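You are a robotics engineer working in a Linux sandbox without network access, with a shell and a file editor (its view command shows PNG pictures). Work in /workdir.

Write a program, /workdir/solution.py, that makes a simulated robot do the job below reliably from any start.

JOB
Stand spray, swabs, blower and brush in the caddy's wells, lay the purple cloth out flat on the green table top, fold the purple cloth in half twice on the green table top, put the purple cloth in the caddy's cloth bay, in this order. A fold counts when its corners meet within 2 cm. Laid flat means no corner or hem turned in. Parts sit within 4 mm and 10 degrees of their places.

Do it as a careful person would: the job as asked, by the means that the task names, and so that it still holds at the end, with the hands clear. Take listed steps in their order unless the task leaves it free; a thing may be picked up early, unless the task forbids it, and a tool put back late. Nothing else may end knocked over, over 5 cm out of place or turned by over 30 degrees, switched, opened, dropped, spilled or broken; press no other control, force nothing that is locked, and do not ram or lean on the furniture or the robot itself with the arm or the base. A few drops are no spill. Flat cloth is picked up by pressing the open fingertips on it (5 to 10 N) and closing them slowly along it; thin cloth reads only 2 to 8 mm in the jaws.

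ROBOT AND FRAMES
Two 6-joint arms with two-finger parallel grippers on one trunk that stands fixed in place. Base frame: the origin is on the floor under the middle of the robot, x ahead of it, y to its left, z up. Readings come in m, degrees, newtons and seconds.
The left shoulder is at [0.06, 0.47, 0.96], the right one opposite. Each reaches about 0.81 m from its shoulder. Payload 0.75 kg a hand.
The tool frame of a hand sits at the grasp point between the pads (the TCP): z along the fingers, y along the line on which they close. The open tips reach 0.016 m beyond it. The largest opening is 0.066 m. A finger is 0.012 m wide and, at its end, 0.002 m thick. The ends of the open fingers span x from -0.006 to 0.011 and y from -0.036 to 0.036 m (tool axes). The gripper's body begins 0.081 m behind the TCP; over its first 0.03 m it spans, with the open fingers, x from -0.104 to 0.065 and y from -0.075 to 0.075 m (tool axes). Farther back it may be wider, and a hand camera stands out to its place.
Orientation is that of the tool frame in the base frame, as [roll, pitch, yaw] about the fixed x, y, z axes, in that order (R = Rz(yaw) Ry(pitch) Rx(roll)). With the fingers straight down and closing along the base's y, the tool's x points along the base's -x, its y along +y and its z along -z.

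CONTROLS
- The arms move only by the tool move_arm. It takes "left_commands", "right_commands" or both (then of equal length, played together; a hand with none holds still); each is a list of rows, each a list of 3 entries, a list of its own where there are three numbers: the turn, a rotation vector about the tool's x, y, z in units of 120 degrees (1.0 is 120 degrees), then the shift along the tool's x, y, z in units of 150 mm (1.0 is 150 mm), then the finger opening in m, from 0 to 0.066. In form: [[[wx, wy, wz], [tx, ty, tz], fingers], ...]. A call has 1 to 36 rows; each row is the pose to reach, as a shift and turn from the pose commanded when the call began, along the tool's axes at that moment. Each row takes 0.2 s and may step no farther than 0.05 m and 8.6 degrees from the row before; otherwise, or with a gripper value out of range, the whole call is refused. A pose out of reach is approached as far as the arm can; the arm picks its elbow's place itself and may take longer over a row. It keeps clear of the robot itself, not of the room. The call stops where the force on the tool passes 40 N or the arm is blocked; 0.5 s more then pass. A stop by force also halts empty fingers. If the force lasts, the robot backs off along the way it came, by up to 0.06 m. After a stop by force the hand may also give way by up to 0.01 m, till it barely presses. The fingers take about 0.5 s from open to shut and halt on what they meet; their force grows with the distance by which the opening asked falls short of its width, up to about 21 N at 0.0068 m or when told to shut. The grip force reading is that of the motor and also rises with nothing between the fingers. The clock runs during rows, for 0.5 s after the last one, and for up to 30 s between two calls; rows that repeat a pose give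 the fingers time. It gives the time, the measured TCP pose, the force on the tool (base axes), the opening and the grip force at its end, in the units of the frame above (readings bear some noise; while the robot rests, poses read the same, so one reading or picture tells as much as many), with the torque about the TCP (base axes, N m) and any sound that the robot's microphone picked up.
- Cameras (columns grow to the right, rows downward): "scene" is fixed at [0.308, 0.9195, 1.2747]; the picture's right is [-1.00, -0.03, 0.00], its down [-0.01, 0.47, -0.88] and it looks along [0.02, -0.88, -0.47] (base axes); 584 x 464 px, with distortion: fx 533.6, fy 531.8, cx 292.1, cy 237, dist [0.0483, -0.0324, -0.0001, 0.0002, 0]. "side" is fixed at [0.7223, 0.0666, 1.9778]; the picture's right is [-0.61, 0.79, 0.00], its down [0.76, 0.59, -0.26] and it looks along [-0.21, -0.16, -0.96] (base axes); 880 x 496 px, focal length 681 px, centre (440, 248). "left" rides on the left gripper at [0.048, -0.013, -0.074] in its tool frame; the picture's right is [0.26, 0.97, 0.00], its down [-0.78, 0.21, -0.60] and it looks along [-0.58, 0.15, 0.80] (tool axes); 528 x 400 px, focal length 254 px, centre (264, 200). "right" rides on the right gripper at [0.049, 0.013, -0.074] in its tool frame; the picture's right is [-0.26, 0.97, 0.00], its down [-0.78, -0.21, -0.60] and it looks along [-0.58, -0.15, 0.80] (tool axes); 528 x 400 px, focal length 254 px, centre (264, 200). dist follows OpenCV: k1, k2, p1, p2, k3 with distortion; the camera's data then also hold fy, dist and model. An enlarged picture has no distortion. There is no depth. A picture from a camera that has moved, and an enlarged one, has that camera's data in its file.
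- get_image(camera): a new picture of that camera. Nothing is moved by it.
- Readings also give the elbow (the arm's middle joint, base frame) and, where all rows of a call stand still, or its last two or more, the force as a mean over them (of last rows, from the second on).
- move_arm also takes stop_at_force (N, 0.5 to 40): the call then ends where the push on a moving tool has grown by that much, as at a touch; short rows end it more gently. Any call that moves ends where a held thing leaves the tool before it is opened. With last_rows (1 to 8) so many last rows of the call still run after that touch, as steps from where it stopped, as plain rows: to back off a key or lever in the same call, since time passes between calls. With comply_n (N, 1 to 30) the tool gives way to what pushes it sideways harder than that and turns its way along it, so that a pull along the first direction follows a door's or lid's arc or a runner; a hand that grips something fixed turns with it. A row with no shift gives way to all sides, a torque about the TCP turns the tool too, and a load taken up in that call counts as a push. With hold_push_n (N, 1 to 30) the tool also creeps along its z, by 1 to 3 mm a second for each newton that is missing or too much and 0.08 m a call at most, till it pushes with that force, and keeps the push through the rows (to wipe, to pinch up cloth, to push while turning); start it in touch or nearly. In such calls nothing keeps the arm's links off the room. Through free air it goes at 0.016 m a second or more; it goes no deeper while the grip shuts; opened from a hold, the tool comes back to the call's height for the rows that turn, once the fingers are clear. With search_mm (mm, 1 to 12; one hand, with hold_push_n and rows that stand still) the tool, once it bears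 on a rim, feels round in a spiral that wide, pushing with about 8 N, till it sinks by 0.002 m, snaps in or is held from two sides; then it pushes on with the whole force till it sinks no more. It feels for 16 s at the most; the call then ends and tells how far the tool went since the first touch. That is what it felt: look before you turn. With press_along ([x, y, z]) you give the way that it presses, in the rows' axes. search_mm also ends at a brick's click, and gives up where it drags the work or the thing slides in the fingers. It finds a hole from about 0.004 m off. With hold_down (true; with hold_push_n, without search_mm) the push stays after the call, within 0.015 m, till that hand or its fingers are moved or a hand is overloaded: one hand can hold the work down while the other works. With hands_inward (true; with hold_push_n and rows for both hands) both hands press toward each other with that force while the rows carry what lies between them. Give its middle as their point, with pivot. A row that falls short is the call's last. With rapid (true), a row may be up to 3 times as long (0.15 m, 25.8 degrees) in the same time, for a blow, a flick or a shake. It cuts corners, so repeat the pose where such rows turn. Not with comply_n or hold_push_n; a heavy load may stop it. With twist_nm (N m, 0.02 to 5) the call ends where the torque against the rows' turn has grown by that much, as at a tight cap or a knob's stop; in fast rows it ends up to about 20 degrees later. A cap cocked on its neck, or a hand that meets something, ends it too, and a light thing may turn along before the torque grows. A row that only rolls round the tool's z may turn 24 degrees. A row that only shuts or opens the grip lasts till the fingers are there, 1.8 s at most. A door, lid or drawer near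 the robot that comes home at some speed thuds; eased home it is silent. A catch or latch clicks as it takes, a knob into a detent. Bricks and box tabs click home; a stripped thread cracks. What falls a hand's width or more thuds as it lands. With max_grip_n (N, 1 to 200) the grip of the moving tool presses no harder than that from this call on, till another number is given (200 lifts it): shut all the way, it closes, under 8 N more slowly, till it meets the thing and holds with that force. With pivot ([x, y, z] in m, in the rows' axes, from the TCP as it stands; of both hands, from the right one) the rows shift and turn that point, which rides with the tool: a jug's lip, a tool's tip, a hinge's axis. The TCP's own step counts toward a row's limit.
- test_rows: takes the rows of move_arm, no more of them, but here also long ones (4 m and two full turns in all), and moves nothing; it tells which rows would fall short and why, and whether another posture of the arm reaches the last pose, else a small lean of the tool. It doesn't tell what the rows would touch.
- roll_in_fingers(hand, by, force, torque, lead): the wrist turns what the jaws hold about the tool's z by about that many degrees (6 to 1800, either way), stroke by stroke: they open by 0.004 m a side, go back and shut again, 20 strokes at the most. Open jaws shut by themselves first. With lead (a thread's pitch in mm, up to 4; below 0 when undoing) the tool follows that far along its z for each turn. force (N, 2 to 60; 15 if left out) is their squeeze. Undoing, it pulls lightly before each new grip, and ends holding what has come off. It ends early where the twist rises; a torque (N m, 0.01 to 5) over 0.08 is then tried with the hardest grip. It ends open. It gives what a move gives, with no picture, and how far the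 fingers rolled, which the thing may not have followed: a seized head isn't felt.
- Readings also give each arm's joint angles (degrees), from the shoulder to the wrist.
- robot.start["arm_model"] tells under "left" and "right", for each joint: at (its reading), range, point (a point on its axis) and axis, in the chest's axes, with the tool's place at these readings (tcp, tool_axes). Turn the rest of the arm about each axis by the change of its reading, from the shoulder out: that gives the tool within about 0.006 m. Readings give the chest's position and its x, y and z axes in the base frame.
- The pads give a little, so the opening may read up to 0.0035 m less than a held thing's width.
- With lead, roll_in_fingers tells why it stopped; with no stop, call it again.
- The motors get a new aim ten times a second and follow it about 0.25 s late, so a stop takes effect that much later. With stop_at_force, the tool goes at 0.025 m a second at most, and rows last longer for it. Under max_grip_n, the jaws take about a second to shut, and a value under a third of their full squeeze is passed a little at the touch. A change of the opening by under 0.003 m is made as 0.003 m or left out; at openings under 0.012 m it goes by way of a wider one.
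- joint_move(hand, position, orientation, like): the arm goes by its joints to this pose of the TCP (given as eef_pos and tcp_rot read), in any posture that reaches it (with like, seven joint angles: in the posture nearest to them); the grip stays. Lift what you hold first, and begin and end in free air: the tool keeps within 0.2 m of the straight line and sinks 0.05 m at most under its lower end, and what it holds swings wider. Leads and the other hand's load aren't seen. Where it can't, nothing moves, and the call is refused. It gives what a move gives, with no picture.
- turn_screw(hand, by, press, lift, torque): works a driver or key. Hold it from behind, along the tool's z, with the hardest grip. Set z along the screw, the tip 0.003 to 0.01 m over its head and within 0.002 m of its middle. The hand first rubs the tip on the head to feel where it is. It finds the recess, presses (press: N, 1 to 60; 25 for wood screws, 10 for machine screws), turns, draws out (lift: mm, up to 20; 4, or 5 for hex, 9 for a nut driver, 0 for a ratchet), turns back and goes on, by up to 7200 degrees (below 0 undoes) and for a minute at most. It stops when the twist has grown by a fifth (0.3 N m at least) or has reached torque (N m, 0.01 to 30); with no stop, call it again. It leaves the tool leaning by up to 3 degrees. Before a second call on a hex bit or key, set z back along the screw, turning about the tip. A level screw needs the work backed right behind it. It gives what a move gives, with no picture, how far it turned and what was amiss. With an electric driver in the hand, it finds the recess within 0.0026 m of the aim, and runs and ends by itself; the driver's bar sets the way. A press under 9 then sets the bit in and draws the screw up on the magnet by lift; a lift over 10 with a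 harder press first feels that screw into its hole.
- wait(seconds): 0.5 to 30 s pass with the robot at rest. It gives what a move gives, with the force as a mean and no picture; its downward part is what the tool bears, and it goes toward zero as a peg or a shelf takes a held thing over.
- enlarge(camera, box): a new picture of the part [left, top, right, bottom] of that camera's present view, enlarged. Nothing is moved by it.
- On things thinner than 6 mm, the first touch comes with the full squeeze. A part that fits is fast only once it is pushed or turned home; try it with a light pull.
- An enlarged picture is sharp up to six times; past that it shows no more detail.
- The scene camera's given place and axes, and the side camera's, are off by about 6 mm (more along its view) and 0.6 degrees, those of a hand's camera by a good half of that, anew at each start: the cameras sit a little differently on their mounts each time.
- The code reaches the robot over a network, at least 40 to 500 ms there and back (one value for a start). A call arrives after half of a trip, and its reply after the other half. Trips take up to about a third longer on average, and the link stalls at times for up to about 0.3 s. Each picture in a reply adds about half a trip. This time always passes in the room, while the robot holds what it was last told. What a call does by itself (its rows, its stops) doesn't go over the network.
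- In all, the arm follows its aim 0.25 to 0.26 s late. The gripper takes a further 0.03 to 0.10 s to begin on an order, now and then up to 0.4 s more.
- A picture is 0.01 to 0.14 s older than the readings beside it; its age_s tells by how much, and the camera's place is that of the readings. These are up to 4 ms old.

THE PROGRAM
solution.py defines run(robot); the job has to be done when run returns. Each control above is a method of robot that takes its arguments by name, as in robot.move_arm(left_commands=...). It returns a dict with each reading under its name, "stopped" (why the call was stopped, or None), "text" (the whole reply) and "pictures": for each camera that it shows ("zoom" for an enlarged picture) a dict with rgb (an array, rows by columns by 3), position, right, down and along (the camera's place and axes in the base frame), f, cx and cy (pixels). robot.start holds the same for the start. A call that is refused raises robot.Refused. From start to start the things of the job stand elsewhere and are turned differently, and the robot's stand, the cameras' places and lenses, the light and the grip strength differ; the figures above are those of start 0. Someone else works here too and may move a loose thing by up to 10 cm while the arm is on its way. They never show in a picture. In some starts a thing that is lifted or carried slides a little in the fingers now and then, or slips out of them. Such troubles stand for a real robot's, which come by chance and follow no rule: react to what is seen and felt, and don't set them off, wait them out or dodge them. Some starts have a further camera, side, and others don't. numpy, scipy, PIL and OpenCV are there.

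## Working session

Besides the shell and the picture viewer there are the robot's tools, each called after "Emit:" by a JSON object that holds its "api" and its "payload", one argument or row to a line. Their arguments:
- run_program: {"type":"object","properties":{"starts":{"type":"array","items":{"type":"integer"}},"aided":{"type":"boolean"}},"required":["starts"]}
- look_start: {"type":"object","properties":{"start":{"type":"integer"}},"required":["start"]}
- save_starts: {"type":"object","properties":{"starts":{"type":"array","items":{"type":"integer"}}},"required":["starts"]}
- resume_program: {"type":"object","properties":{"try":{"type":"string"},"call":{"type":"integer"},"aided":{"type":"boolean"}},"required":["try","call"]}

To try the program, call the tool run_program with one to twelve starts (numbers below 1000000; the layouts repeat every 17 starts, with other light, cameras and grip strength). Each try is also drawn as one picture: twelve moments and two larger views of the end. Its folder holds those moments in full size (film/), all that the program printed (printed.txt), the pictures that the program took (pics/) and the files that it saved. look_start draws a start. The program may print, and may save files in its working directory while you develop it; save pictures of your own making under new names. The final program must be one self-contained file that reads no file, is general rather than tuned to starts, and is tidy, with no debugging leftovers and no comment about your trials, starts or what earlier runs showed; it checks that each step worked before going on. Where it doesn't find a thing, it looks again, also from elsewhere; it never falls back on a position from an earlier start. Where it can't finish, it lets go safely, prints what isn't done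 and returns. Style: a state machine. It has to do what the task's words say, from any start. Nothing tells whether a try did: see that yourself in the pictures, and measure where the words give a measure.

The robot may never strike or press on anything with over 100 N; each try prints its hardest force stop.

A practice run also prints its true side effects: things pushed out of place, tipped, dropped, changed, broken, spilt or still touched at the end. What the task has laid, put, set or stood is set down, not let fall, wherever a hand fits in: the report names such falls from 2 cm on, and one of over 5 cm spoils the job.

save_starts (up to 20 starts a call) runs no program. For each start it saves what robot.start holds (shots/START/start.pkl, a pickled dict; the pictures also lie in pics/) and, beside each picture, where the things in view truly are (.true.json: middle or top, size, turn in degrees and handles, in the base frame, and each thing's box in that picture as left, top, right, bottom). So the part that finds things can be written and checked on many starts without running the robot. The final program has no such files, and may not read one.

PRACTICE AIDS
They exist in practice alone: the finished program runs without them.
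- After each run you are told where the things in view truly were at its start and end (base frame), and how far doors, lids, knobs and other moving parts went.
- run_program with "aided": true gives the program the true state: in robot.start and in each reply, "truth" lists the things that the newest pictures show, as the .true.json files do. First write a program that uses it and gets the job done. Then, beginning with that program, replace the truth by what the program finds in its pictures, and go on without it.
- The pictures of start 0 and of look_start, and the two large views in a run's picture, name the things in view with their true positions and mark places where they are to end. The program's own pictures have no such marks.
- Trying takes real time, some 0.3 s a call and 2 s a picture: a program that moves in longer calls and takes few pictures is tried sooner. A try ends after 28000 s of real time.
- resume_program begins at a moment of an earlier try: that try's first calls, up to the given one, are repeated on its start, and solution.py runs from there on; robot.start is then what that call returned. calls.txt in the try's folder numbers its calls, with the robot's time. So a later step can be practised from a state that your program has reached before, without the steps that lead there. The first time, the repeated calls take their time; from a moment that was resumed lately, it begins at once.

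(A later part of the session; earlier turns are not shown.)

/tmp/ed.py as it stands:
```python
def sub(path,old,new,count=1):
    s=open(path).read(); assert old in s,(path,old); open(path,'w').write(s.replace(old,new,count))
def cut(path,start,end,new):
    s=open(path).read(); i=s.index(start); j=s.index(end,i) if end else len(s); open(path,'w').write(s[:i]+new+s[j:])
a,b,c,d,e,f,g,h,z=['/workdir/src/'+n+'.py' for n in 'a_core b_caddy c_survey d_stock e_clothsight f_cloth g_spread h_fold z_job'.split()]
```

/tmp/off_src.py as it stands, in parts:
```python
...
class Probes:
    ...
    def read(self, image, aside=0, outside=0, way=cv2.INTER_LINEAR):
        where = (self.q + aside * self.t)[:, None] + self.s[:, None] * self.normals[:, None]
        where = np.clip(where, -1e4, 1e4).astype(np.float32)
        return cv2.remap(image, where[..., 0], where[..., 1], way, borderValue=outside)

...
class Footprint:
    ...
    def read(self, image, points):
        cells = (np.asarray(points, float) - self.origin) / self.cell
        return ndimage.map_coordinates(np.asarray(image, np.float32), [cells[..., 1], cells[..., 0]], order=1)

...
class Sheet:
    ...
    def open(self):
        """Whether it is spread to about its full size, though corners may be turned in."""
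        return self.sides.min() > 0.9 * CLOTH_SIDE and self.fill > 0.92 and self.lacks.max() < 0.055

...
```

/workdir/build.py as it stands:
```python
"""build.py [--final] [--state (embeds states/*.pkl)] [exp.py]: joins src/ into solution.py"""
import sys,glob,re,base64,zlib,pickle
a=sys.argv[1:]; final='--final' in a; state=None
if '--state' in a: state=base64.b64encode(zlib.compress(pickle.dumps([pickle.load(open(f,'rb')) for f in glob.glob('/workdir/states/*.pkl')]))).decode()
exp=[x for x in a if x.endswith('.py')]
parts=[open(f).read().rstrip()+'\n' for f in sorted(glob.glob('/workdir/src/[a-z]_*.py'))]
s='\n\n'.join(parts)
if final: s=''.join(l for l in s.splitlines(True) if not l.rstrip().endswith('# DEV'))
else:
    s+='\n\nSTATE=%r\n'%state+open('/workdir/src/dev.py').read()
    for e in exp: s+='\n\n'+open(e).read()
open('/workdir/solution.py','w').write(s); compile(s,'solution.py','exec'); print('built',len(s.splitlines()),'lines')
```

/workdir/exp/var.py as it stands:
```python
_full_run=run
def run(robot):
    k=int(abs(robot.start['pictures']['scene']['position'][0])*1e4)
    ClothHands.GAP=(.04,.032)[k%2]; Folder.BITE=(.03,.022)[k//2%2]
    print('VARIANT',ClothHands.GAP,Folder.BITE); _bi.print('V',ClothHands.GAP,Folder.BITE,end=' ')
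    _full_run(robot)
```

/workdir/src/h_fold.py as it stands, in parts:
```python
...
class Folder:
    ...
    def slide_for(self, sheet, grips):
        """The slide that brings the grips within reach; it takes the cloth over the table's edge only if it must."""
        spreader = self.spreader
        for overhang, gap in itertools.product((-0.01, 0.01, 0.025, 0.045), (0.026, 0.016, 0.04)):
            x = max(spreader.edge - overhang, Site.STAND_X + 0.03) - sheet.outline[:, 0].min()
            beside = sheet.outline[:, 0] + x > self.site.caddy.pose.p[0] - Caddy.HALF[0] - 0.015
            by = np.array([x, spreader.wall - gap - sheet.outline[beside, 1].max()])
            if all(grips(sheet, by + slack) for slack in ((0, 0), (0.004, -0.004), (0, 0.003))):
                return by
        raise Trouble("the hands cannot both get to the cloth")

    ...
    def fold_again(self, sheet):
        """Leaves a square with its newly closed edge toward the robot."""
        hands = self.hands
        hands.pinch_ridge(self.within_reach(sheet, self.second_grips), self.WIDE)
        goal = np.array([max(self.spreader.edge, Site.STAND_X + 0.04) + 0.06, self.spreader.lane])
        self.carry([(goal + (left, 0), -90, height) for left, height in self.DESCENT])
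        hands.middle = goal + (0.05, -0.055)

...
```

```bash
cd /workdir && cat src/e_clothsight.py src/dev.py
```

```text
# ------------------------------------------------------------------ seeing the cloth

CLOTH_Z = TABLE_Z + 0.002
CLOTH_SIDE = 0.31


def purpleness(view):
    """Near 1 on the cloth, 0 off it, passing through one half at its edge."""
    r, g, b, _ = shares(view.rgb * (view.balance / view.balance.mean()), 0.6)
    near = ndimage.binary_dilation(ndimage.binary_opening((b - g > 0.05) & (r - g > 0.015)), iterations=4)
    return np.clip(0.5 + ((r + b) / 2 - g - 0.01) / 0.08, 0, 1) * near


class Corner:
    """A point of the cloth's outline that sticks out."""

    def __init__(self, tip, inward, quality):
        self.tip, self.inward, self.quality = tip, inward, quality

    @property
    def hems(self):
        return [direction(heading(self.inward) + side) for side in (-45, 45)]


class Footprint:
    """Where the cloth lies: the part of a level plane that no view shows bare."""

    def __init__(self, views, middle, half, cell=0.001, z=CLOTH_Z):
        self.views, self.cell, self.origin, self.z = views, cell, np.asarray(middle)[:2] - half, z
        steps = np.arange(int(2 * half / cell)) * cell
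        grid = np.stack(np.broadcast_arrays(self.origin[0] + steps[None], self.origin[1] + steps[:, None], z), -1)
        self.layers = np.array([view.sample(purpleness(view), grid) for view in views])
        self.seen = np.array([view.sample(~view.hidden, grid) > 0.99 for view in views])
        self.pictures = [view.sample(view.rgb, grid) for view in views]
        self.known = self.seen.any(0)
        level = np.where(self.seen, self.layers, 1).min(0) * self.known
        labels, count = ndimage.label(ndimage.binary_closing(level > 0.5, iterations=2))
        sizes = np.bincount(labels.ravel())[1:]
        self.mask = ndimage.binary_fill_holes(labels == 1 + sizes.argmax()) if count else labels > 0
        self.area = self.mask.sum() * cell ** 2
        self.found = self.area > 3e-4
        if self.found:
            contour = max(cv2.findContours(np.uint8(self.mask), cv2.RETR_EXTERNAL, cv2.CHAIN_APPROX_NONE)[0], key=len)
            self.outline = self.evenly(self.origin + contour[:, 0] * cell)
            self.middle = self.origin + np.array(ndimage.center_of_mass(self.mask))[::-1] * cell

    def registered_views(self):
        """The views, each shifted by the few millimetres that make it agree with the others on a flat outline."""
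        widths, seen = self.margins
        shared = seen.all(0)
        if shared.mean() < 0.5:
            return self.views
        views = []
        for view, own in zip(self.views, widths[:, shared] - widths[:, shared].mean(0)):
            shift = least_squares(lambda d: self.normals[shared] @ d - own, [0, 0], loss="cauchy", f_scale=0.001).x
            views.append(view.placed(view.pose.shifted(at(-np.clip(shift, -0.005, 0.005), 0))))
        return views

    @staticmethod
    def evenly(points):
        """The closed line again, counter-clockwise, with a point every millimetre."""
        points = ndimage.gaussian_filter1d(points, 1.0, axis=0, mode="wrap")
        if cv2.contourArea(np.float32(points), True) < 0:
            points = points[::-1]
        points = np.r_[points, points[:1]]
        length = np.r_[0, np.cumsum(np.linalg.norm(np.diff(points, axis=0), axis=1))]
        marks = np.arange(0, length[-1], 0.001)
        return np.c_[np.interp(marks, length, points[:, 0]), np.interp(marks, length, points[:, 1])]

    def read(self, image, points):
        cells = (np.asarray(points, float) - self.origin) / self.cell
        return ndimage.map_coordinates(np.asarray(image, np.float32), [cells[..., 1], cells[..., 0]], order=1)

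    @property
    def unseen(self):
        """The points of the outline beyond which nothing was seen."""
        return self.outline[self.read(ndimage.binary_erosion(self.known, iterations=3), self.outline) < 0.5]

    def normals(self):
        along = np.roll(self.outline, -5, 0) - np.roll(self.outline, 5, 0)
        return np.c_[along[:, 1], -along[:, 0]] / np.maximum(np.linalg.norm(along, axis=1, keepdims=True), 1e-9)

    def rim(self, by):
        """Points, a centimetre apart, that lie so far outside the outline."""
        return self.outline[::10] + by * self.normals[::10]

    def margins(self):
        """For each view and each point of the outline: how far out the cloth shows, and whether that was seen."""
        strips = self.outline[:, None] + np.arange(-0.003, 0.015, 0.001)[:, None] * self.normals[:, None]
        return (np.array([self.read(layer, strips).sum(1) * 0.001 for layer in self.layers]),
                np.array([self.read(seen, strips).min(1) > 0.5 for seen in self.seen]))

    def blur(self):
        """For each point of the outline, how far the views disagree on it. They agree only at the table's level."""
        widths, seen = self.margins
        spread = np.where(seen, widths, 0).max(0) - np.where(seen, widths, 1).min(0)
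        return ndimage.median_filter(np.maximum(spread, 0), 9, mode="wrap")

    def inside(self, point, depth):
        """The place nearest to a point that lies so deep within the outline, or as deep as any."""
        depths = ndimage.distance_transform_edt(self.mask) * self.cell
        places = self.origin + np.argwhere(depths >= min(depth, 0.8 * depths.max()))[:, ::-1] * self.cell
        return places[np.linalg.norm(places - point, axis=1).argmin()]

    def moved(self, points, move):
        """Where points of the cloth get to when it is slid and turned by (x, y, degrees)."""
        return self.middle + move[:2] + (points - self.middle) @ spin(move[2])[:2, :2].T

    def index(self, point):
        return int(np.linalg.norm(self.outline - point, axis=1).argmin())

    def extreme(self, facing, within=0.02):
        """The point that sticks out farthest toward a heading, or a likely true corner near it."""
        i = int((self.outline @ direction(facing)).argmax())
        tip = self.outline[i]
        near = [corner for corner in self.corners if norm(corner.tip - tip) < (within if corner.quality > 0.1 else 0.02)]
        blunt = Corner(tip, unit(self.outline.take([i - 30, i + 30], 0, mode="wrap").mean(0) - tip), 0.0)
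        return max(near, key=lambda corner: corner.quality - 5 * norm(corner.tip - tip), default=blunt)

    def between(self, a, b):
        """The likeliest true corner to the left of the way from one corner to another."""
        aside = heading(b.tip - a.tip) + 90
        likely = (corner for corner in self.corners
                  if corner.quality > 0.1 and (corner.tip - a.tip) @ direction(aside) > 0.03 and norm(corner.tip - b.tip) > 0.1)
        return next(likely, None) or self.extreme(aside)

    def corners(self, leg=22):
        """The points that stick out, the likeliest true corner first."""
        line, count = self.outline, len(self.outline)
        before, after = line - np.roll(line, 12, 0), np.roll(line, -12, 0) - line
        bend = np.arctan2(before[:, 0] * after[:, 1] - before[:, 1] * after[:, 0], (before * after).sum(1))
        peaks = np.nonzero((bend > 0.7) & (bend == ndimage.maximum_filter1d(bend, 21, mode="wrap")))[0]
        corners = []
        for i in peaks:
            sides, crooked = [], 0.0
            for sign in (-1, 1):
                points = line[(i + sign * np.arange(4, leg + 1)) % count]
                way = np.linalg.svd(points - points.mean(0))[2][0]
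                way *= np.sign(way @ (points[-1] - points[0]))
                crooked = max(crooked, np.std((points - points.mean(0)) @ [way[1], -way[0]]))
                sides.append((points.mean(0), way))
            (p, a), (q, b) = sides
            angle = np.degrees(np.arccos(np.clip(a @ b, -1, 1)))
            if not 30 < angle < 140:
                continue
            tip = p + a * np.linalg.solve(np.c_[a, -b], q - p)[0]
            blunt = max(np.linalg.norm(line - tip, axis=1).min() - 0.002, 0)
            faults = [(angle - 90) / 12, blunt / 0.002, crooked / 0.0012,
                      self.raised(tip, a, b) / 0.004, self.uneven(tip, a, b) / 0.08]
            corners.append(Corner(tip, unit(a + b), np.exp(-0.5 * norm(faults) ** 2)))
        return sorted(corners, key=lambda c: -c.quality)

    def raised(self, tip, a, b):
        """How much the views disagree about a corner's two edges: they agree only at the table's level."""
        worst = 0.0
        for along, other in ((a, b), (b, a)):
            out = -unit(other - along * (other @ along))
            strip = tip + np.arange(0.002, 0.02, 0.002)[:, None, None] * along + np.arange(-0.003, 0.015, 0.001)[:, None] * out
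            widths = [self.read(layer, strip).sum(1).mean() * 0.001
                      for layer, seen in zip(self.layers, self.seen) if self.read(seen, strip).min() > 0.5]
            if widths:
                worst = max(worst, np.ptp(widths))
        return worst

    def uneven(self, tip, a, b):
        """How much the shade varies within a corner; a single flat layer is evenly lit."""
        u, v = np.meshgrid(*[np.arange(0.004, 0.024, 0.001)] * 2)
        patch = tip + u[..., None] * a + v[..., None] * b
        shades = [self.read(cv2.GaussianBlur(picture[..., 1], (0, 0), 1.0), patch)
                  for picture, seen in zip(self.pictures, self.seen) if self.read(seen, patch).min() > 0.5]
        return float(np.median([s.std() / (s.mean() + 5) for s in shades])) if shades else 0.1


class Sheet:
    """The four-sided shape of cloth that lies open or folded. Its corners run counter-clockwise."""

    ROUND = 0.0105      # how much a corner may lack without being turned in

    def __init__(self, cloth):
        angle = cv2.minAreaRect(np.float32(cloth.outline))[2]
        lines = [self.hem(cloth, angle + 90 * k) for k in range(4)]
        self.corners = np.array([np.linalg.solve([a[0], b[0]], [a[1], b[1]]) for a, b in zip(lines[-1:] + lines, lines)])
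        self.sides = np.linalg.norm(np.roll(self.corners, -1, 0) - self.corners, axis=1)
        self.area, self.fill = cloth.area, cloth.area / cv2.contourArea(np.float32(self.corners))
        self.outline, self.normals = cloth.outline, cloth.normals
        # how much is missing at each corner, and how far it stands up
        self.lacks = np.array([((cloth.outline - tip) @ unit(self.middle - tip)).min() for tip in self.corners])
        self.raised = np.array([np.sort(cloth.blur.take(cloth.index(tip) + np.arange(-25, 26), mode="wrap"))[-18]
                                for tip in self.corners])

    @staticmethod
    def hem(cloth, facing):
        """The straight side that faces about this way: its outward normal, and its offset along that."""
        points = cloth.outline[cloth.normals @ direction(facing) > 0.8]
        if len(points) < 20:
            return direction(facing), (cloth.outline @ direction(facing)).max()
        normals = direction(facing + np.arange(-12, 12.1, 0.5)).T
        offsets = normals @ points.T
        marks = offsets.max(1)[:, None] - np.arange(0, 0.03, 0.001)
        beyond = offsets[:, None] - marks[..., None]
        support = np.exp(-0.5 * (beyond / 0.002) ** 2).sum(2) - (beyond > 0.005).sum(2)
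        i, j = np.unravel_index(support.argmax(), support.shape)
        return normals[i], marks[i, j] + np.mean(beyond[i, j][abs(beyond[i, j]) < 0.004])

    @property
    def middle(self):
        return self.corners.mean(0)

    @property
    def open(self):
        """Whether it is spread to about its full size, though corners may be turned in."""
        return self.sides.min() > 0.9 * CLOTH_SIDE and self.fill > 0.92 and self.lacks.max() < 0.055

    @property
    def flat(self):
        return self.sides.min() > 0.95 * CLOTH_SIDE and self.area > 0.965 * CLOTH_SIDE ** 2 and self.lacks.max() < self.ROUND

    def folded(self, times):
        """Whether it has the size of the cloth folded in half so often; layers that don't meet make it larger."""
        sizes = np.sort([self.sides[::2].mean(), self.sides[1::2].mean()])
        excess = sizes - CLOTH_SIDE * np.array([0.5, 1 / times])
        return self.fill > 0.9 and excess.min() > -0.025 and excess.max() < 0.025

    def side_facing(self, way):
        """The number of the side that faces most this way. Side k runs from corner k to the next."""
        return int(np.argmax([unit(self.on_side(k) - self.middle) @ way for k in range(4)]))

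    def on_side(self, k, share=0.5):
        return self.corners[k % 4] + share * (self.corners[(k + 1) % 4] - self.corners[k % 4])

    def moved_onto(self, cloth, by, edge):
        """The same shape after a slide of about `by`, fitted to as much of it as lies beyond the table's edge."""
        def placed(x, points):
            return self.middle + by + x[:2] + (points - self.middle) @ spin(x[2] * 200)[:2, :2].T

        keep = np.nonzero(self.outline[:, 0] + by[0] > edge + 0.03)[0][::4]
        depth = (ndimage.distance_transform_edt(cloth.mask) - ndimage.distance_transform_edt(~cloth.mask)) * cloth.cell
        x = np.zeros(3)
        for scale in (0.01, 0.002):
            x = least_squares(lambda x: cloth.read(depth, placed(x, self.outline[keep])), x, loss="cauchy",
                              f_scale=scale, diff_step=None, jac="3-point", x_scale=0.01).x
        other = copy.copy(self)
        other.corners, other.outline = placed(x, self.corners), placed(x, self.outline)
        other.misfit = np.percentile(abs(cloth.read(depth, other.outline[keep])), 85)
        return other
import time as _time, builtins as _bi, traceback as _tb
class TimeUp(BaseException): pass
import pickle as _pickle, base64 as _b64, zlib as _zlib
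np.set_printoptions(precision=4, suppress=True, linewidth=220)
class _Dev:
    def __init__(s): s.calls=0; s.time=0; s.truth={}; s.n=0; s.log=[]; s.t=0
    def attach(s, robot):
        s.robot=robot; s.fixed=None
        for t in robot.start.get('truth',[]): s.truth[t['name']]=t
    def show(s,*a): print(*a, flush=True)
    def snap(s, tag, cam='side', centre=None, half=0.33):
        p=s.fixed.get(cam)
        if p is None: return
        v=View(dict(p,rgb=np.zeros((1,1,3),'u1'))); H,W=p['shape']
        c=np.array(centre if centre is not None else s.centre)
        q=v.project(np.array([c+[a*half*.75,b*half*.75,z] for a in(-1,1) for b in(-1,1) for z in ((0,) if cam=='side' else (0,.3))]))
        lo=np.clip(q.min(0),0,[W,H]); hi=np.clip(q.max(0),0,[W,H])
        r=s.robot.enlarge(camera=cam,box=[int(lo[0]),int(lo[1]),int(hi[0]),int(hi[1])])
        for t in r.get('truth',[]): s.truth[t['name']]=t
        z=View(r['pictures']['zoom']); im=z.rgb
        if cam=='side':
            g=np.linspace(half,-half,440); im=z.sample(im,np.stack(np.broadcast_arrays(c[0]+g[:,None],c[1]+g[None],.745),-1))
        else: im=cv2.resize(im,(556,440))
        s.save(tag,im)
        t=s.truth.get('purple cloth')
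        if t and 'truth' in r: print('  snap',s.n-1,tag,np.array(t['own_corners']).tolist(),t['lies_open'],t['top_z'],{k:v for k,v in t.items() if k not in('name','centre','corners','top_z','own_corners','lies_open','box')})
    def save(s,tag,im):
        cv2.imwrite('d%03d_%s.png'%(s.n,tag),np.clip(im,0,255).astype('u1')[...,::-1] if im.ndim==3 else np.clip(im,0,255).astype('u1')); s.n+=1
    def view(s,tag,v,**extra):
        d=dict(png=cv2.imencode('.png',v.rgb)[1],p=v.pose.p,R=v.pose.R,f=v.f,centre=v.centre,hidden=np.packbits(v.hidden),truth=dict(s.truth),**extra)
        if hasattr(v,'hand'): d.update(hp=v.hand.p,hR=v.hand.R,q=v.q,width=v.width,arm=v.arm.name,rp=v.read.p,rR=v.read.R,balance=getattr(v,'balance',None))
        s.t+=1; s.keep('v%03d_%s'%(s.t,tag),d)
    def keep(s,name,obj):
        open(name+'.pkl','wb').write(_pickle.dumps(obj))
DEV=_Dev()
def dev_state(site):
    st=site.rig.robot.start if not hasattr(site,'start0') else site.start0
    st0={k:v for k,v in st.items() if k not in('pictures','text')}; st0['pictures']={c:dict({k:v for k,v in p.items() if k!='rgb'},shape=p['rgb'].shape[:2] if 'shape' not in p else p['shape'],rgb=np.zeros((1,1,3),'u1')) for c,p in st['pictures'].items()}
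    return dict(start=st0,errors={h:a.errors for h,a in site.arms.items()},caddy=site.caddy.place,table=(site.table.low,site.table.high),fingers={h:np.packbits(m) for h,m in site.fingers.items()},balance=site.balance)
def dev_site(robot):
    """A surveyed Site: from the embedded state when resuming, else by surveying."""
    DEV.attach(robot)
    if STATE is None or robot.start.get('time_s',1)==0:
        DEV.fixed={c:dict({k:v for k,v in p.items() if k!='rgb'},shape=p['rgb'].shape[:2]) for c,p in robot.start['pictures'].items()}
        site=Site(Rig(robot)); site.survey(); DEV.keep('state',dev_state(site))
    else:
        here=np.array(robot.get_image(camera='scene')['pictures']['scene']['position']); now=robot.start
        S=min(_pickle.loads(_zlib.decompress(_b64.b64decode(STATE))),key=lambda S:norm(S['start']['pictures']['scene']['position']-here))
        for h in HANDS: S['start']['pictures'][h]['rgb']=np.zeros((400,528,3),'u1')
        class _R: start=S['start']
        rig=Rig(_R); rig.robot=robot
        if 'left_eef_pos' not in now: now=robot.wait(seconds=.5)
        rig.note(now); site=Site(rig); site.start0=S['start']; DEV.fixed=S['start']['pictures']
        for h,a in rig.arms.items():
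            a.errors=S['errors'][h]; a.aim=a.read; a.opening=OPEN if a.width>.06 else (0.0 if now[h+'_finger_force']>3 or a.width<.008 else a.width)
            site.fingers[h]=np.unpackbits(S['fingers'][h])[:400*528].reshape(400,528)>0
        site.balance=S.get('balance',site.balance); site.caddy=Caddy(*S['caddy']); site.table=Table.__new__(Table); site.table.low,site.table.high=S['table']; DEV.keep('state',S)
    DEV.centre=np.array([(site.table.low[0]+site.table.high[0])/2-.03,site.caddy.pose.p[1]-.44,.74])
    return site
def load_view(path):
    d=_pickle.load(open(path,'rb')); v=View.__new__(View); v.rgb=cv2.imdecode(d['png'],1); v.pose=Pose(d['p'],d['R']); v.f=d['f']; v.centre=d['centre']
    H,W=v.rgb.shape[:2]; v.hidden=np.unpackbits(d['hidden'])[:H*W].reshape(H,W)>0; v.d=d
    v.balance=d.get('balance'); v.balance=np.ones(3,'f') if v.balance is None else v.balance; v.paints=None
    if 'hp' in d: v.hand=Pose(d['hp'],d['hR']); v.q=d['q']; v.width=d['width']; v.read=Pose(d['rp'],d['rR'])
    return v
def dev_foot(tag,fp,site=None,marks=(),size=440):
    im=np.clip(np.where(fp.seen[0][...,None],fp.pictures[0],np.where(fp.seen[-1][...,None],fp.pictures[-1],fp.pictures[len(fp.pictures)//2]))*1.25,0,255).astype('u1').copy()
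    px=lambda p:tuple(np.round((np.asarray(p)[:2]-fp.origin)/fp.cell).astype(int))
    if fp.found:
        for p,b in list(zip(fp.outline,fp.blur))[::2]: cv2.circle(im,px(p),1,(255,255,255) if b<.003 else (255,128,0) if b<.006 else (255,0,0),-1)
    if site is not None and 'purple cloth' in DEV.truth:
        for p in DEV.mine(site,DEV.truth['purple cloth']['own_corners']): cv2.circle(im,px(p),5,(255,255,0),1)
    for a,b in marks: cv2.arrowedLine(im,px(a),px(b),(0,255,255),2,tipLength=.1)
    im=np.ascontiguousarray(im.transpose(1,0,2)[::-1,::-1]); n=im.shape[0]
    for c in (fp.corners if fp.found else []):
        q=n-1-np.array(px(c.tip))[::-1]; cv2.putText(im,'%d'%(c.quality*100),tuple(int(t) for t in q-[6,4]),0,.5,(255,40,40),2 if c.quality>.2 else 1)
    DEV.save(tag,cv2.resize(im,(size,size),interpolation=cv2.INTER_AREA))
def _mine(site,p):
    if 'yellow cleaning caddy' in DEV.truth: c=DEV.truth['yellow cleaning caddy']['centre']
    else: c=np.round((site.caddy.place[:2]-[0,.04])/.05)*.05+[0,.04]
    return site.caddy.pose.point(np.array(p)-[c[0],c[1],.74])
DEV.mine=_mine; DEV.foot=dev_foot
TN={'spray':'blue spray bottle','swabs':'white swab pot','blower':'red dust blower','brush':'dusting brush'}
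class Spy:
    def __init__(s,r): s.r=r; s.start=r.start; s.Refused=r.Refused; s.n=0
    def __getattr__(s,n):
        f=getattr(s.r,n)
        def g(**k):
            if _time.time()>getattr(DEV,'deadline',1e18): raise TimeUp()
            o=f(**k); s.n+=1; DEV.calls=s.n
            if isinstance(o,dict):
                for t in o.get('truth',[]) or []: DEV.truth[t['name']]=t
                DEV.time=o.get('time_s',getattr(DEV,'time',0))
                snd=[l for l in o.get('text','').splitlines() if 'sound' in l or 'heard' in l]
                if o.get('stopped') or snd: print('   !!',n,str(o.get('stopped'))[:110],snd)
            return o
        return g
def _things(site,names):
    o=[]
    for n in names:
        t=DEV.truth.get(TN[n]); th=site.things[n]
        o.append('%s %.2f %s'%(n,th.fit,((th.along(th.shape.height/2)-DEV.mine(site,t['centre']))*1e3).round().astype(int) if t else th.foot.round(3)))
    print('   notice',' | '.join(o))
def _offset(n):
    t=DEV.truth.get(TN[n]); c=DEV.truth.get('yellow cleaning caddy')
    if not t or not c: return ''
    w=Caddy(*c['centre'][:2],np.radians(c['yaw']+90)).well(n)
    return 'true %s %s'%(((np.array(t['centre'])-[0,0,SHAPES[n].height/2]-w)*1e3).round().astype(int),t['tilt'])
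DEV.things=_things; DEV.offset=_offset

def _scanned(site,fp,views,tag='scan'):
    for v in views: DEV.view(tag,v,caddy=site.caddy.place,table=(site.table.low,site.table.high))
    t=DEV.truth.get('purple cloth'); DEV.foot(tag,fp,site)
    if not fp.found: print('   scan: nothing'); return
    print('   %s d%03d area %.2f'%(tag,DEV.n-1,fp.area/CLOTH_SIDE**2),'' if not len(fp.unseen) else 'PART%d'%len(fp.unseen),*([] if not t else ['open',t['lies_open'],(DEV.mine(site,t['own_corners'])*1e3-[0,0,740]).round().astype(int).tolist()]))
def _which(site,c):
    t=DEV.truth.get('purple cloth')
    if not t: return 'q%.2f'%c.quality
    d=np.linalg.norm(DEV.mine(site,t['own_corners'])[:,:2]-c.tip,axis=1); return '#%d+%d q%.2f'%(d.argmin(),d.min()*1e3,c.quality)
DEV.scanned=_scanned; DEV.which=_which

def _sheet(site,s):
    t=DEV.truth.get('purple cloth'); r=lambda a:(np.array(a)*1e3).round().astype(int).tolist()
    if s.fill>.85 and s.sides.min()>.12: print('     sheet',r(s.sides),'fill %.2f'%s.fill,'lacks',r(s.lacks),'raised',r(s.raised),'at',r(s.corners[s.corners.sum(1).argmin()]),*([] if not t else ['pairs',sorted(r([norm(np.subtract(a,b)) for a,b in itertools.combinations(t['own_corners'],2)]))]))
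def _way(F,way):
    if not getattr(DEV,'ways',0): return
    for pair in way: print('     ',*['%s y%4.0f l%3.0f %s%s'%((p.tip*1e3-[0,0,740]).round().astype(int),lean_and_yaw(p.R)[1],np.degrees(norm(lean_and_yaw(p.R)[0])),'' if F.hands.clear(p,0.) else 'HIT',''if F.site.allows(h,p,opening=0.,margin=1.4) else 'FAR') for h,p in zip(HANDS,pair)],'' if F.hands.apart(*pair) else 'CLASH')
DEV.sheet=_sheet; DEV.way=_way
```

```bash
cd /workdir && cp -r src /tmp/src_ctx16 && python - <<'E'
exec(open('/tmp/ed.py').read())
sub(h,"itertools.product((-0.01, 0.01, 0.025, 0.045), (0.026, 0.016, 0.04))","itertools.product((-0.04, -0.03, -0.01, 0.01, 0.025, 0.045), (0.026, 0.016, 0.04))")
E
python build.py exp/full.py exp/var.py; for k in 0 8 3 14 1 6 12; do (timeout 500 python dev/t_fold.py 3 $k > /tmp/tf_$k.txt 2>&1 &) ; done; sleep 60; tail -n 30 /tmp/tf_*.txt; nproc
```

```text
built 2916 lines
==> /tmp/tf_0.txt <==
==== layout 0 [ 0.328 -0.648] [ 0.5544  0.1884 -0.0004]
-- stow
   nearer [ 0.02 -0.  ] misfit 0.0000
   ridge (array([ 0.7, -1.1,  9.6]), 'yaw -91 lean 20 slope 0.080', array([-0.4,  0.1,  0.6])) (array([ 1.2,  1.2, 12.1]), 'yaw 92 lean 43 slope -0.080', array([ 0.1, -0.9, -0.2]))
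         (array([20.1, -5.1, 20.6]), 0.0025, array([-0.4,  0.1,  0.6])) (array([21.9,  5.3, 22.8]), 0.0025, array([ 0.1, -0.9, -0.2]))
      [400 -33  80] y -91 l 20  [ 402 -143   80] y  92 l 43  
      [400 -33 170] y -91 l 20  [ 402 -143  170] y  92 l 43  
      [614 171 170] y -92 l 23  [614  61 170] y 100 l 70  
      [614 171 135] y -92 l 20  [614  61 141] y 101 l 74  
      [584 171 110] y -92 l 20  [584  62 110] y  96 l 60  
      [544 171  72] y -92 l 20  [544  62  72] y  93 l 50  
      [504 171  40] y -92 l 20  [504  62  40] y  91 l 43  
      [484 171  20] y -92 l 20  [484  62  20] y  91 l 43  
   widths [0.0025, 0.0025]
cpu 3.0

==> /tmp/tf_1.txt <==
==== layout 1 [ 0.276 -0.694] [0.4899 0.1502 0.0329]
-- stow
   nearer [0.02 0.  ] misfit 0.0000
   ridge (array([ 0.6, -1.2,  9.6]), 'yaw -91 lean 20 slope 0.080', array([ 0.1, -0.8, -0.2])) (array([ 1.3,  1.4, 12. ]), 'yaw 92 lean 43 slope -0.080', array([-0.5, -0.6,  0.3]))
         (array([19.2, -5.2, 20.6]), 0.0025, array([ 0.1, -0.8, -0.2])) (array([23.2,  6.3, 22.2]), 0.0025, array([-0.5, -0.6,  0.3]))
      [347 -75  80] y -91 l 21  [ 351 -183   80] y  92 l 43  
      [347 -75 170] y -91 l 21  [ 351 -183  170] y  92 l 43  
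      [570 135 170] y -91 l 21  [574  27 170] y  93 l 49  
      [570 135 135] y -91 l 21  [574  27 135] y  93 l 49  
      [540 134 110] y -91 l 21  [544  26 110] y  91 l 43  
      [500 133  72] y -91 l 21  [504  24  72] y  91 l 43  
      [460 132  40] y -91 l 21  [464  23  40] y  91 l 43  
      [440 131  20] y -91 l 21  [444  22  20] y  91 l 43  
   widths [0.0025, 0.0025]
cpu 2.8

==> /tmp/tf_12.txt <==
==== layout 12 [ 0.228 -0.648] [0.4535 0.1904 0.0035]
-- stow
   ridge (array([ 0.6, -1.3, 10.8]), 'yaw -91 lean 30 slope 0.080', array([ 0.7, -0.4,  0.3])) (array([ 1. ,  1.6, 11.4]), 'yaw 92 lean 37 slope -0.080', array([ 0.1, -0.3,  0.4]))
         (array([19.2, -6. , 21.6]), 0.0025, array([ 0.7, -0.4,  0.3])) (array([21.1,  6.5, 21.7]), 0.0025, array([ 0.1, -0.3,  0.4]))
      [294 -32  80] y -91 l 30  [ 296 -140   80] y  92 l 37  
      [294 -32 170] y -91 l 30  [ 296 -140  170] y  92 l 37  
      [534 173 170] y -92 l 30  [534  65 170] y  92 l 44  
      [534 173 135] y -92 l 30  [534  65 135] y  92 l 44  
      [504 172 110] y -92 l 30  [504  65 110] y  91 l 37  
      [464 172  72] y -92 l 30  [464  65  72] y  91 l 37  
      [424 172  40] y -92 l 30  [424  64  40] y  91 l 37  
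      [404 172  20] y -92 l 30  [404  64  20] y  91 l 37  
   widths [0.0025, 0.0025]
cpu 2.0

==> /tmp/tf_14.txt <==
==== layout 14 [ 0.178 -0.648] [0.4035 0.1904 0.0035]
-- stow
   ridge (array([ 0.6, -1.3, 10.8]), 'yaw -91 lean 30 slope 0.080', array([ 0.7, -0.4,  0.3])) (array([ 1. ,  1.6, 11.4]), 'yaw 92 lean 37 slope -0.080', array([ 0.1, -0.3,  0.4]))
         (array([19.2, -6. , 21.6]), 0.0025, array([ 0.7, -0.4,  0.3])) (array([21.1,  6.5, 21.7]), 0.0025, array([ 0.1, -0.3,  0.4]))
      [294 -32  80] y -91 l 30  [ 296 -140   80] y  92 l 37  
      [294 -32 170] y -91 l 30  [ 296 -140  170] y  92 l 37  
      [484 173 170] y -92 l 30  [484  65 170] y  91 l 37  
      [484 173 135] y -92 l 30  [484  65 135] y  91 l 37  
      [454 172 110] y -92 l 30  [454  65 110] y  91 l 37  
      [414 172  72] y -92 l 30  [414  65  72] y  91 l 37  
      [374 172  40] y -92 l 30  [374  64  40] y  91 l 37  
      [354 172  20] y -92 l 30  [354  64  20] y  91 l 37  
   widths [0.0025, 0.0025]
cpu 1.8

==> /tmp/tf_3.txt <==
==== layout 3 [ 0.276 -0.644] [ 0.4977  0.1925 -0.001 ]
-- stow
   nearer [ 0.02 -0.  ] misfit 0.0000
   ridge (array([ 0.7, -1.2,  9.5]), 'yaw -91 lean 20 slope 0.080', array([0.2, 0.2, 1. ])) (array([ 1.1,  1.4, 12. ]), 'yaw 92 lean 43 slope -0.080', array([-0.3, -1.1,  0.2]))
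         (array([19.6, -5.6, 20.4]), 0.0025, array([0.2, 0.2, 1. ])) (array([21.5,  6.1, 22.6]), 0.0025, array([-0.3, -1.1,  0.2]))
      [348 -30  80] y -91 l 20  [ 350 -138   80] y  92 l 43  
      [348 -30 170] y -91 l 20  [ 350 -138  170] y  92 l 43  
      [578 175 170] y -92 l 20  [578  66 170] y  96 l 60  
      [578 175 135] y -92 l 20  [578  66 135] y  95 l 57  
      [548 175 110] y -92 l 20  [548  66 110] y  93 l 50  
      [508 175  72] y -92 l 20  [508  66  72] y  91 l 43  
      [468 175  40] y -92 l 20  [468  66  40] y  91 l 43  
      [448 175  20] y -92 l 20  [448  66  20] y  91 l 43  
   widths [0.0025, 0.0025]
cpu 2.9

==> /tmp/tf_6.txt <==
==== layout 6 [ 0.228 -0.698] [0.4535 0.1404 0.0035]
-- stow
   ridge (array([ 0.5, -1.3, 10.8]), 'yaw -91 lean 30 slope 0.080', array([ 0.7, -0.4,  0.3])) (array([ 1.3,  1.6, 11.3]), 'yaw 92 lean 37 slope -0.080', array([ 0.1, -0.3,  0.4]))
         (array([18.9, -5.6, 21.8]), 0.0025, array([ 0.7, -0.4,  0.3])) (array([21.7,  6.2, 21.6]), 0.0025, array([ 0.1, -0.3,  0.4]))
      [294 -82  80] y -91 l 30  [ 297 -190   80] y  92 l 37  
      [294 -82 170] y -91 l 30  [ 297 -190  170] y  92 l 37  
      [534 123 170] y -93 l 30  [534  14 170] y  90 l 37  
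      [534 123 135] y -93 l 30  [534  14 135] y  90 l 37  
      [504 123 110] y -93 l 30  [504  14 110] y  90 l 37  
      [464 123  72] y -93 l 30  [464  14  72] y  90 l 37  
      [424 122  40] y -93 l 30  [424  14  40] y  90 l 37  
      [404 122  20] y -93 l 30  [404  14  20] y  90 l 37  
   widths [0.0025, 0.0025]
cpu 2.0

==> /tmp/tf_8.txt <==
==== layout 8 [ 0.32  -0.704] [0.5479 0.1485 0.0417]
-- stow
   nearer [0.02 0.  ] misfit 0.0000
   ridge (array([ 0.7, -1.1,  9.6]), 'yaw -91 lean 20 slope 0.080', array([-0.5, -0.5, -0.2])) (array([ 1.3,  1.2, 12. ]), 'yaw 92 lean 43 slope -0.080', array([ 0.1, -0.3, -0.1]))
         (array([19.9, -5. , 20.3]), 0.0025, array([-0.5, -0.5, -0.2])) (array([22.4,  5.1, 22.3]), 0.0025, array([ 0.1, -0.3, -0.1]))
      [392 -77  80] y -91 l 20  [ 394 -187   80] y  92 l 43  
      [392 -77 170] y -91 l 20  [ 394 -187  170] y  92 l 43  
      [619 134 170] y -91 l 27  [623  24 170] y 102 l 65  
      [619 134 135] y -90 l 23  [623  24 135] y 102 l 65  
      [589 133 110] y -90 l 20  [593  23 110] y  96 l 52  
      [549 132  72] y -90 l 20  [553  22  72] y  93 l 43  
      [509 130  40] y -90 l 20  [513  20  40] y  93 l 43  
      [489 129  20] y -90 l 20  [493  19  20] y  93 l 43  
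   widths [0.0025, 0.0025]
cpu 2.9
2
```

```bash
cd /workdir && python - <<'E'
exec(open('/tmp/ed.py').read())
sub(h,"Site.STAND_X + 0.04) + 0.06, self","Site.STAND_X + 0.04) + 0.068, self")
E
python build.py exp/full.py exp/var.py; timeout 500 python dev/t_fold.py 12 0 8 3 14 | grep -E "====|--|FAR|HIT|CLASH|TROUBLE|nearer|cpu"; python build.py exp/full.py exp/var.py
```

```text
built 2916 lines
==== layout 0 [ 0.328 -0.648] [ 0.5544  0.1884 -0.0004]
-- fold_once
-- fold_again
cpu 1.1
==== layout 8 [ 0.32  -0.704] [0.5479 0.1485 0.0417]
-- fold_once
   nearer [-0.045 -0.004] misfit 0.0000
-- fold_again
   nearer [-0.047 -0.001] misfit 0.0000
cpu 2.0
==== layout 3 [ 0.276 -0.644] [ 0.4977  0.1925 -0.001 ]
-- fold_once
-- fold_again
cpu 1.1
==== layout 14 [ 0.178 -0.648] [0.4035 0.1904 0.0035]
-- fold_once
-- fold_again
cpu 1.1
built 2916 lines
```

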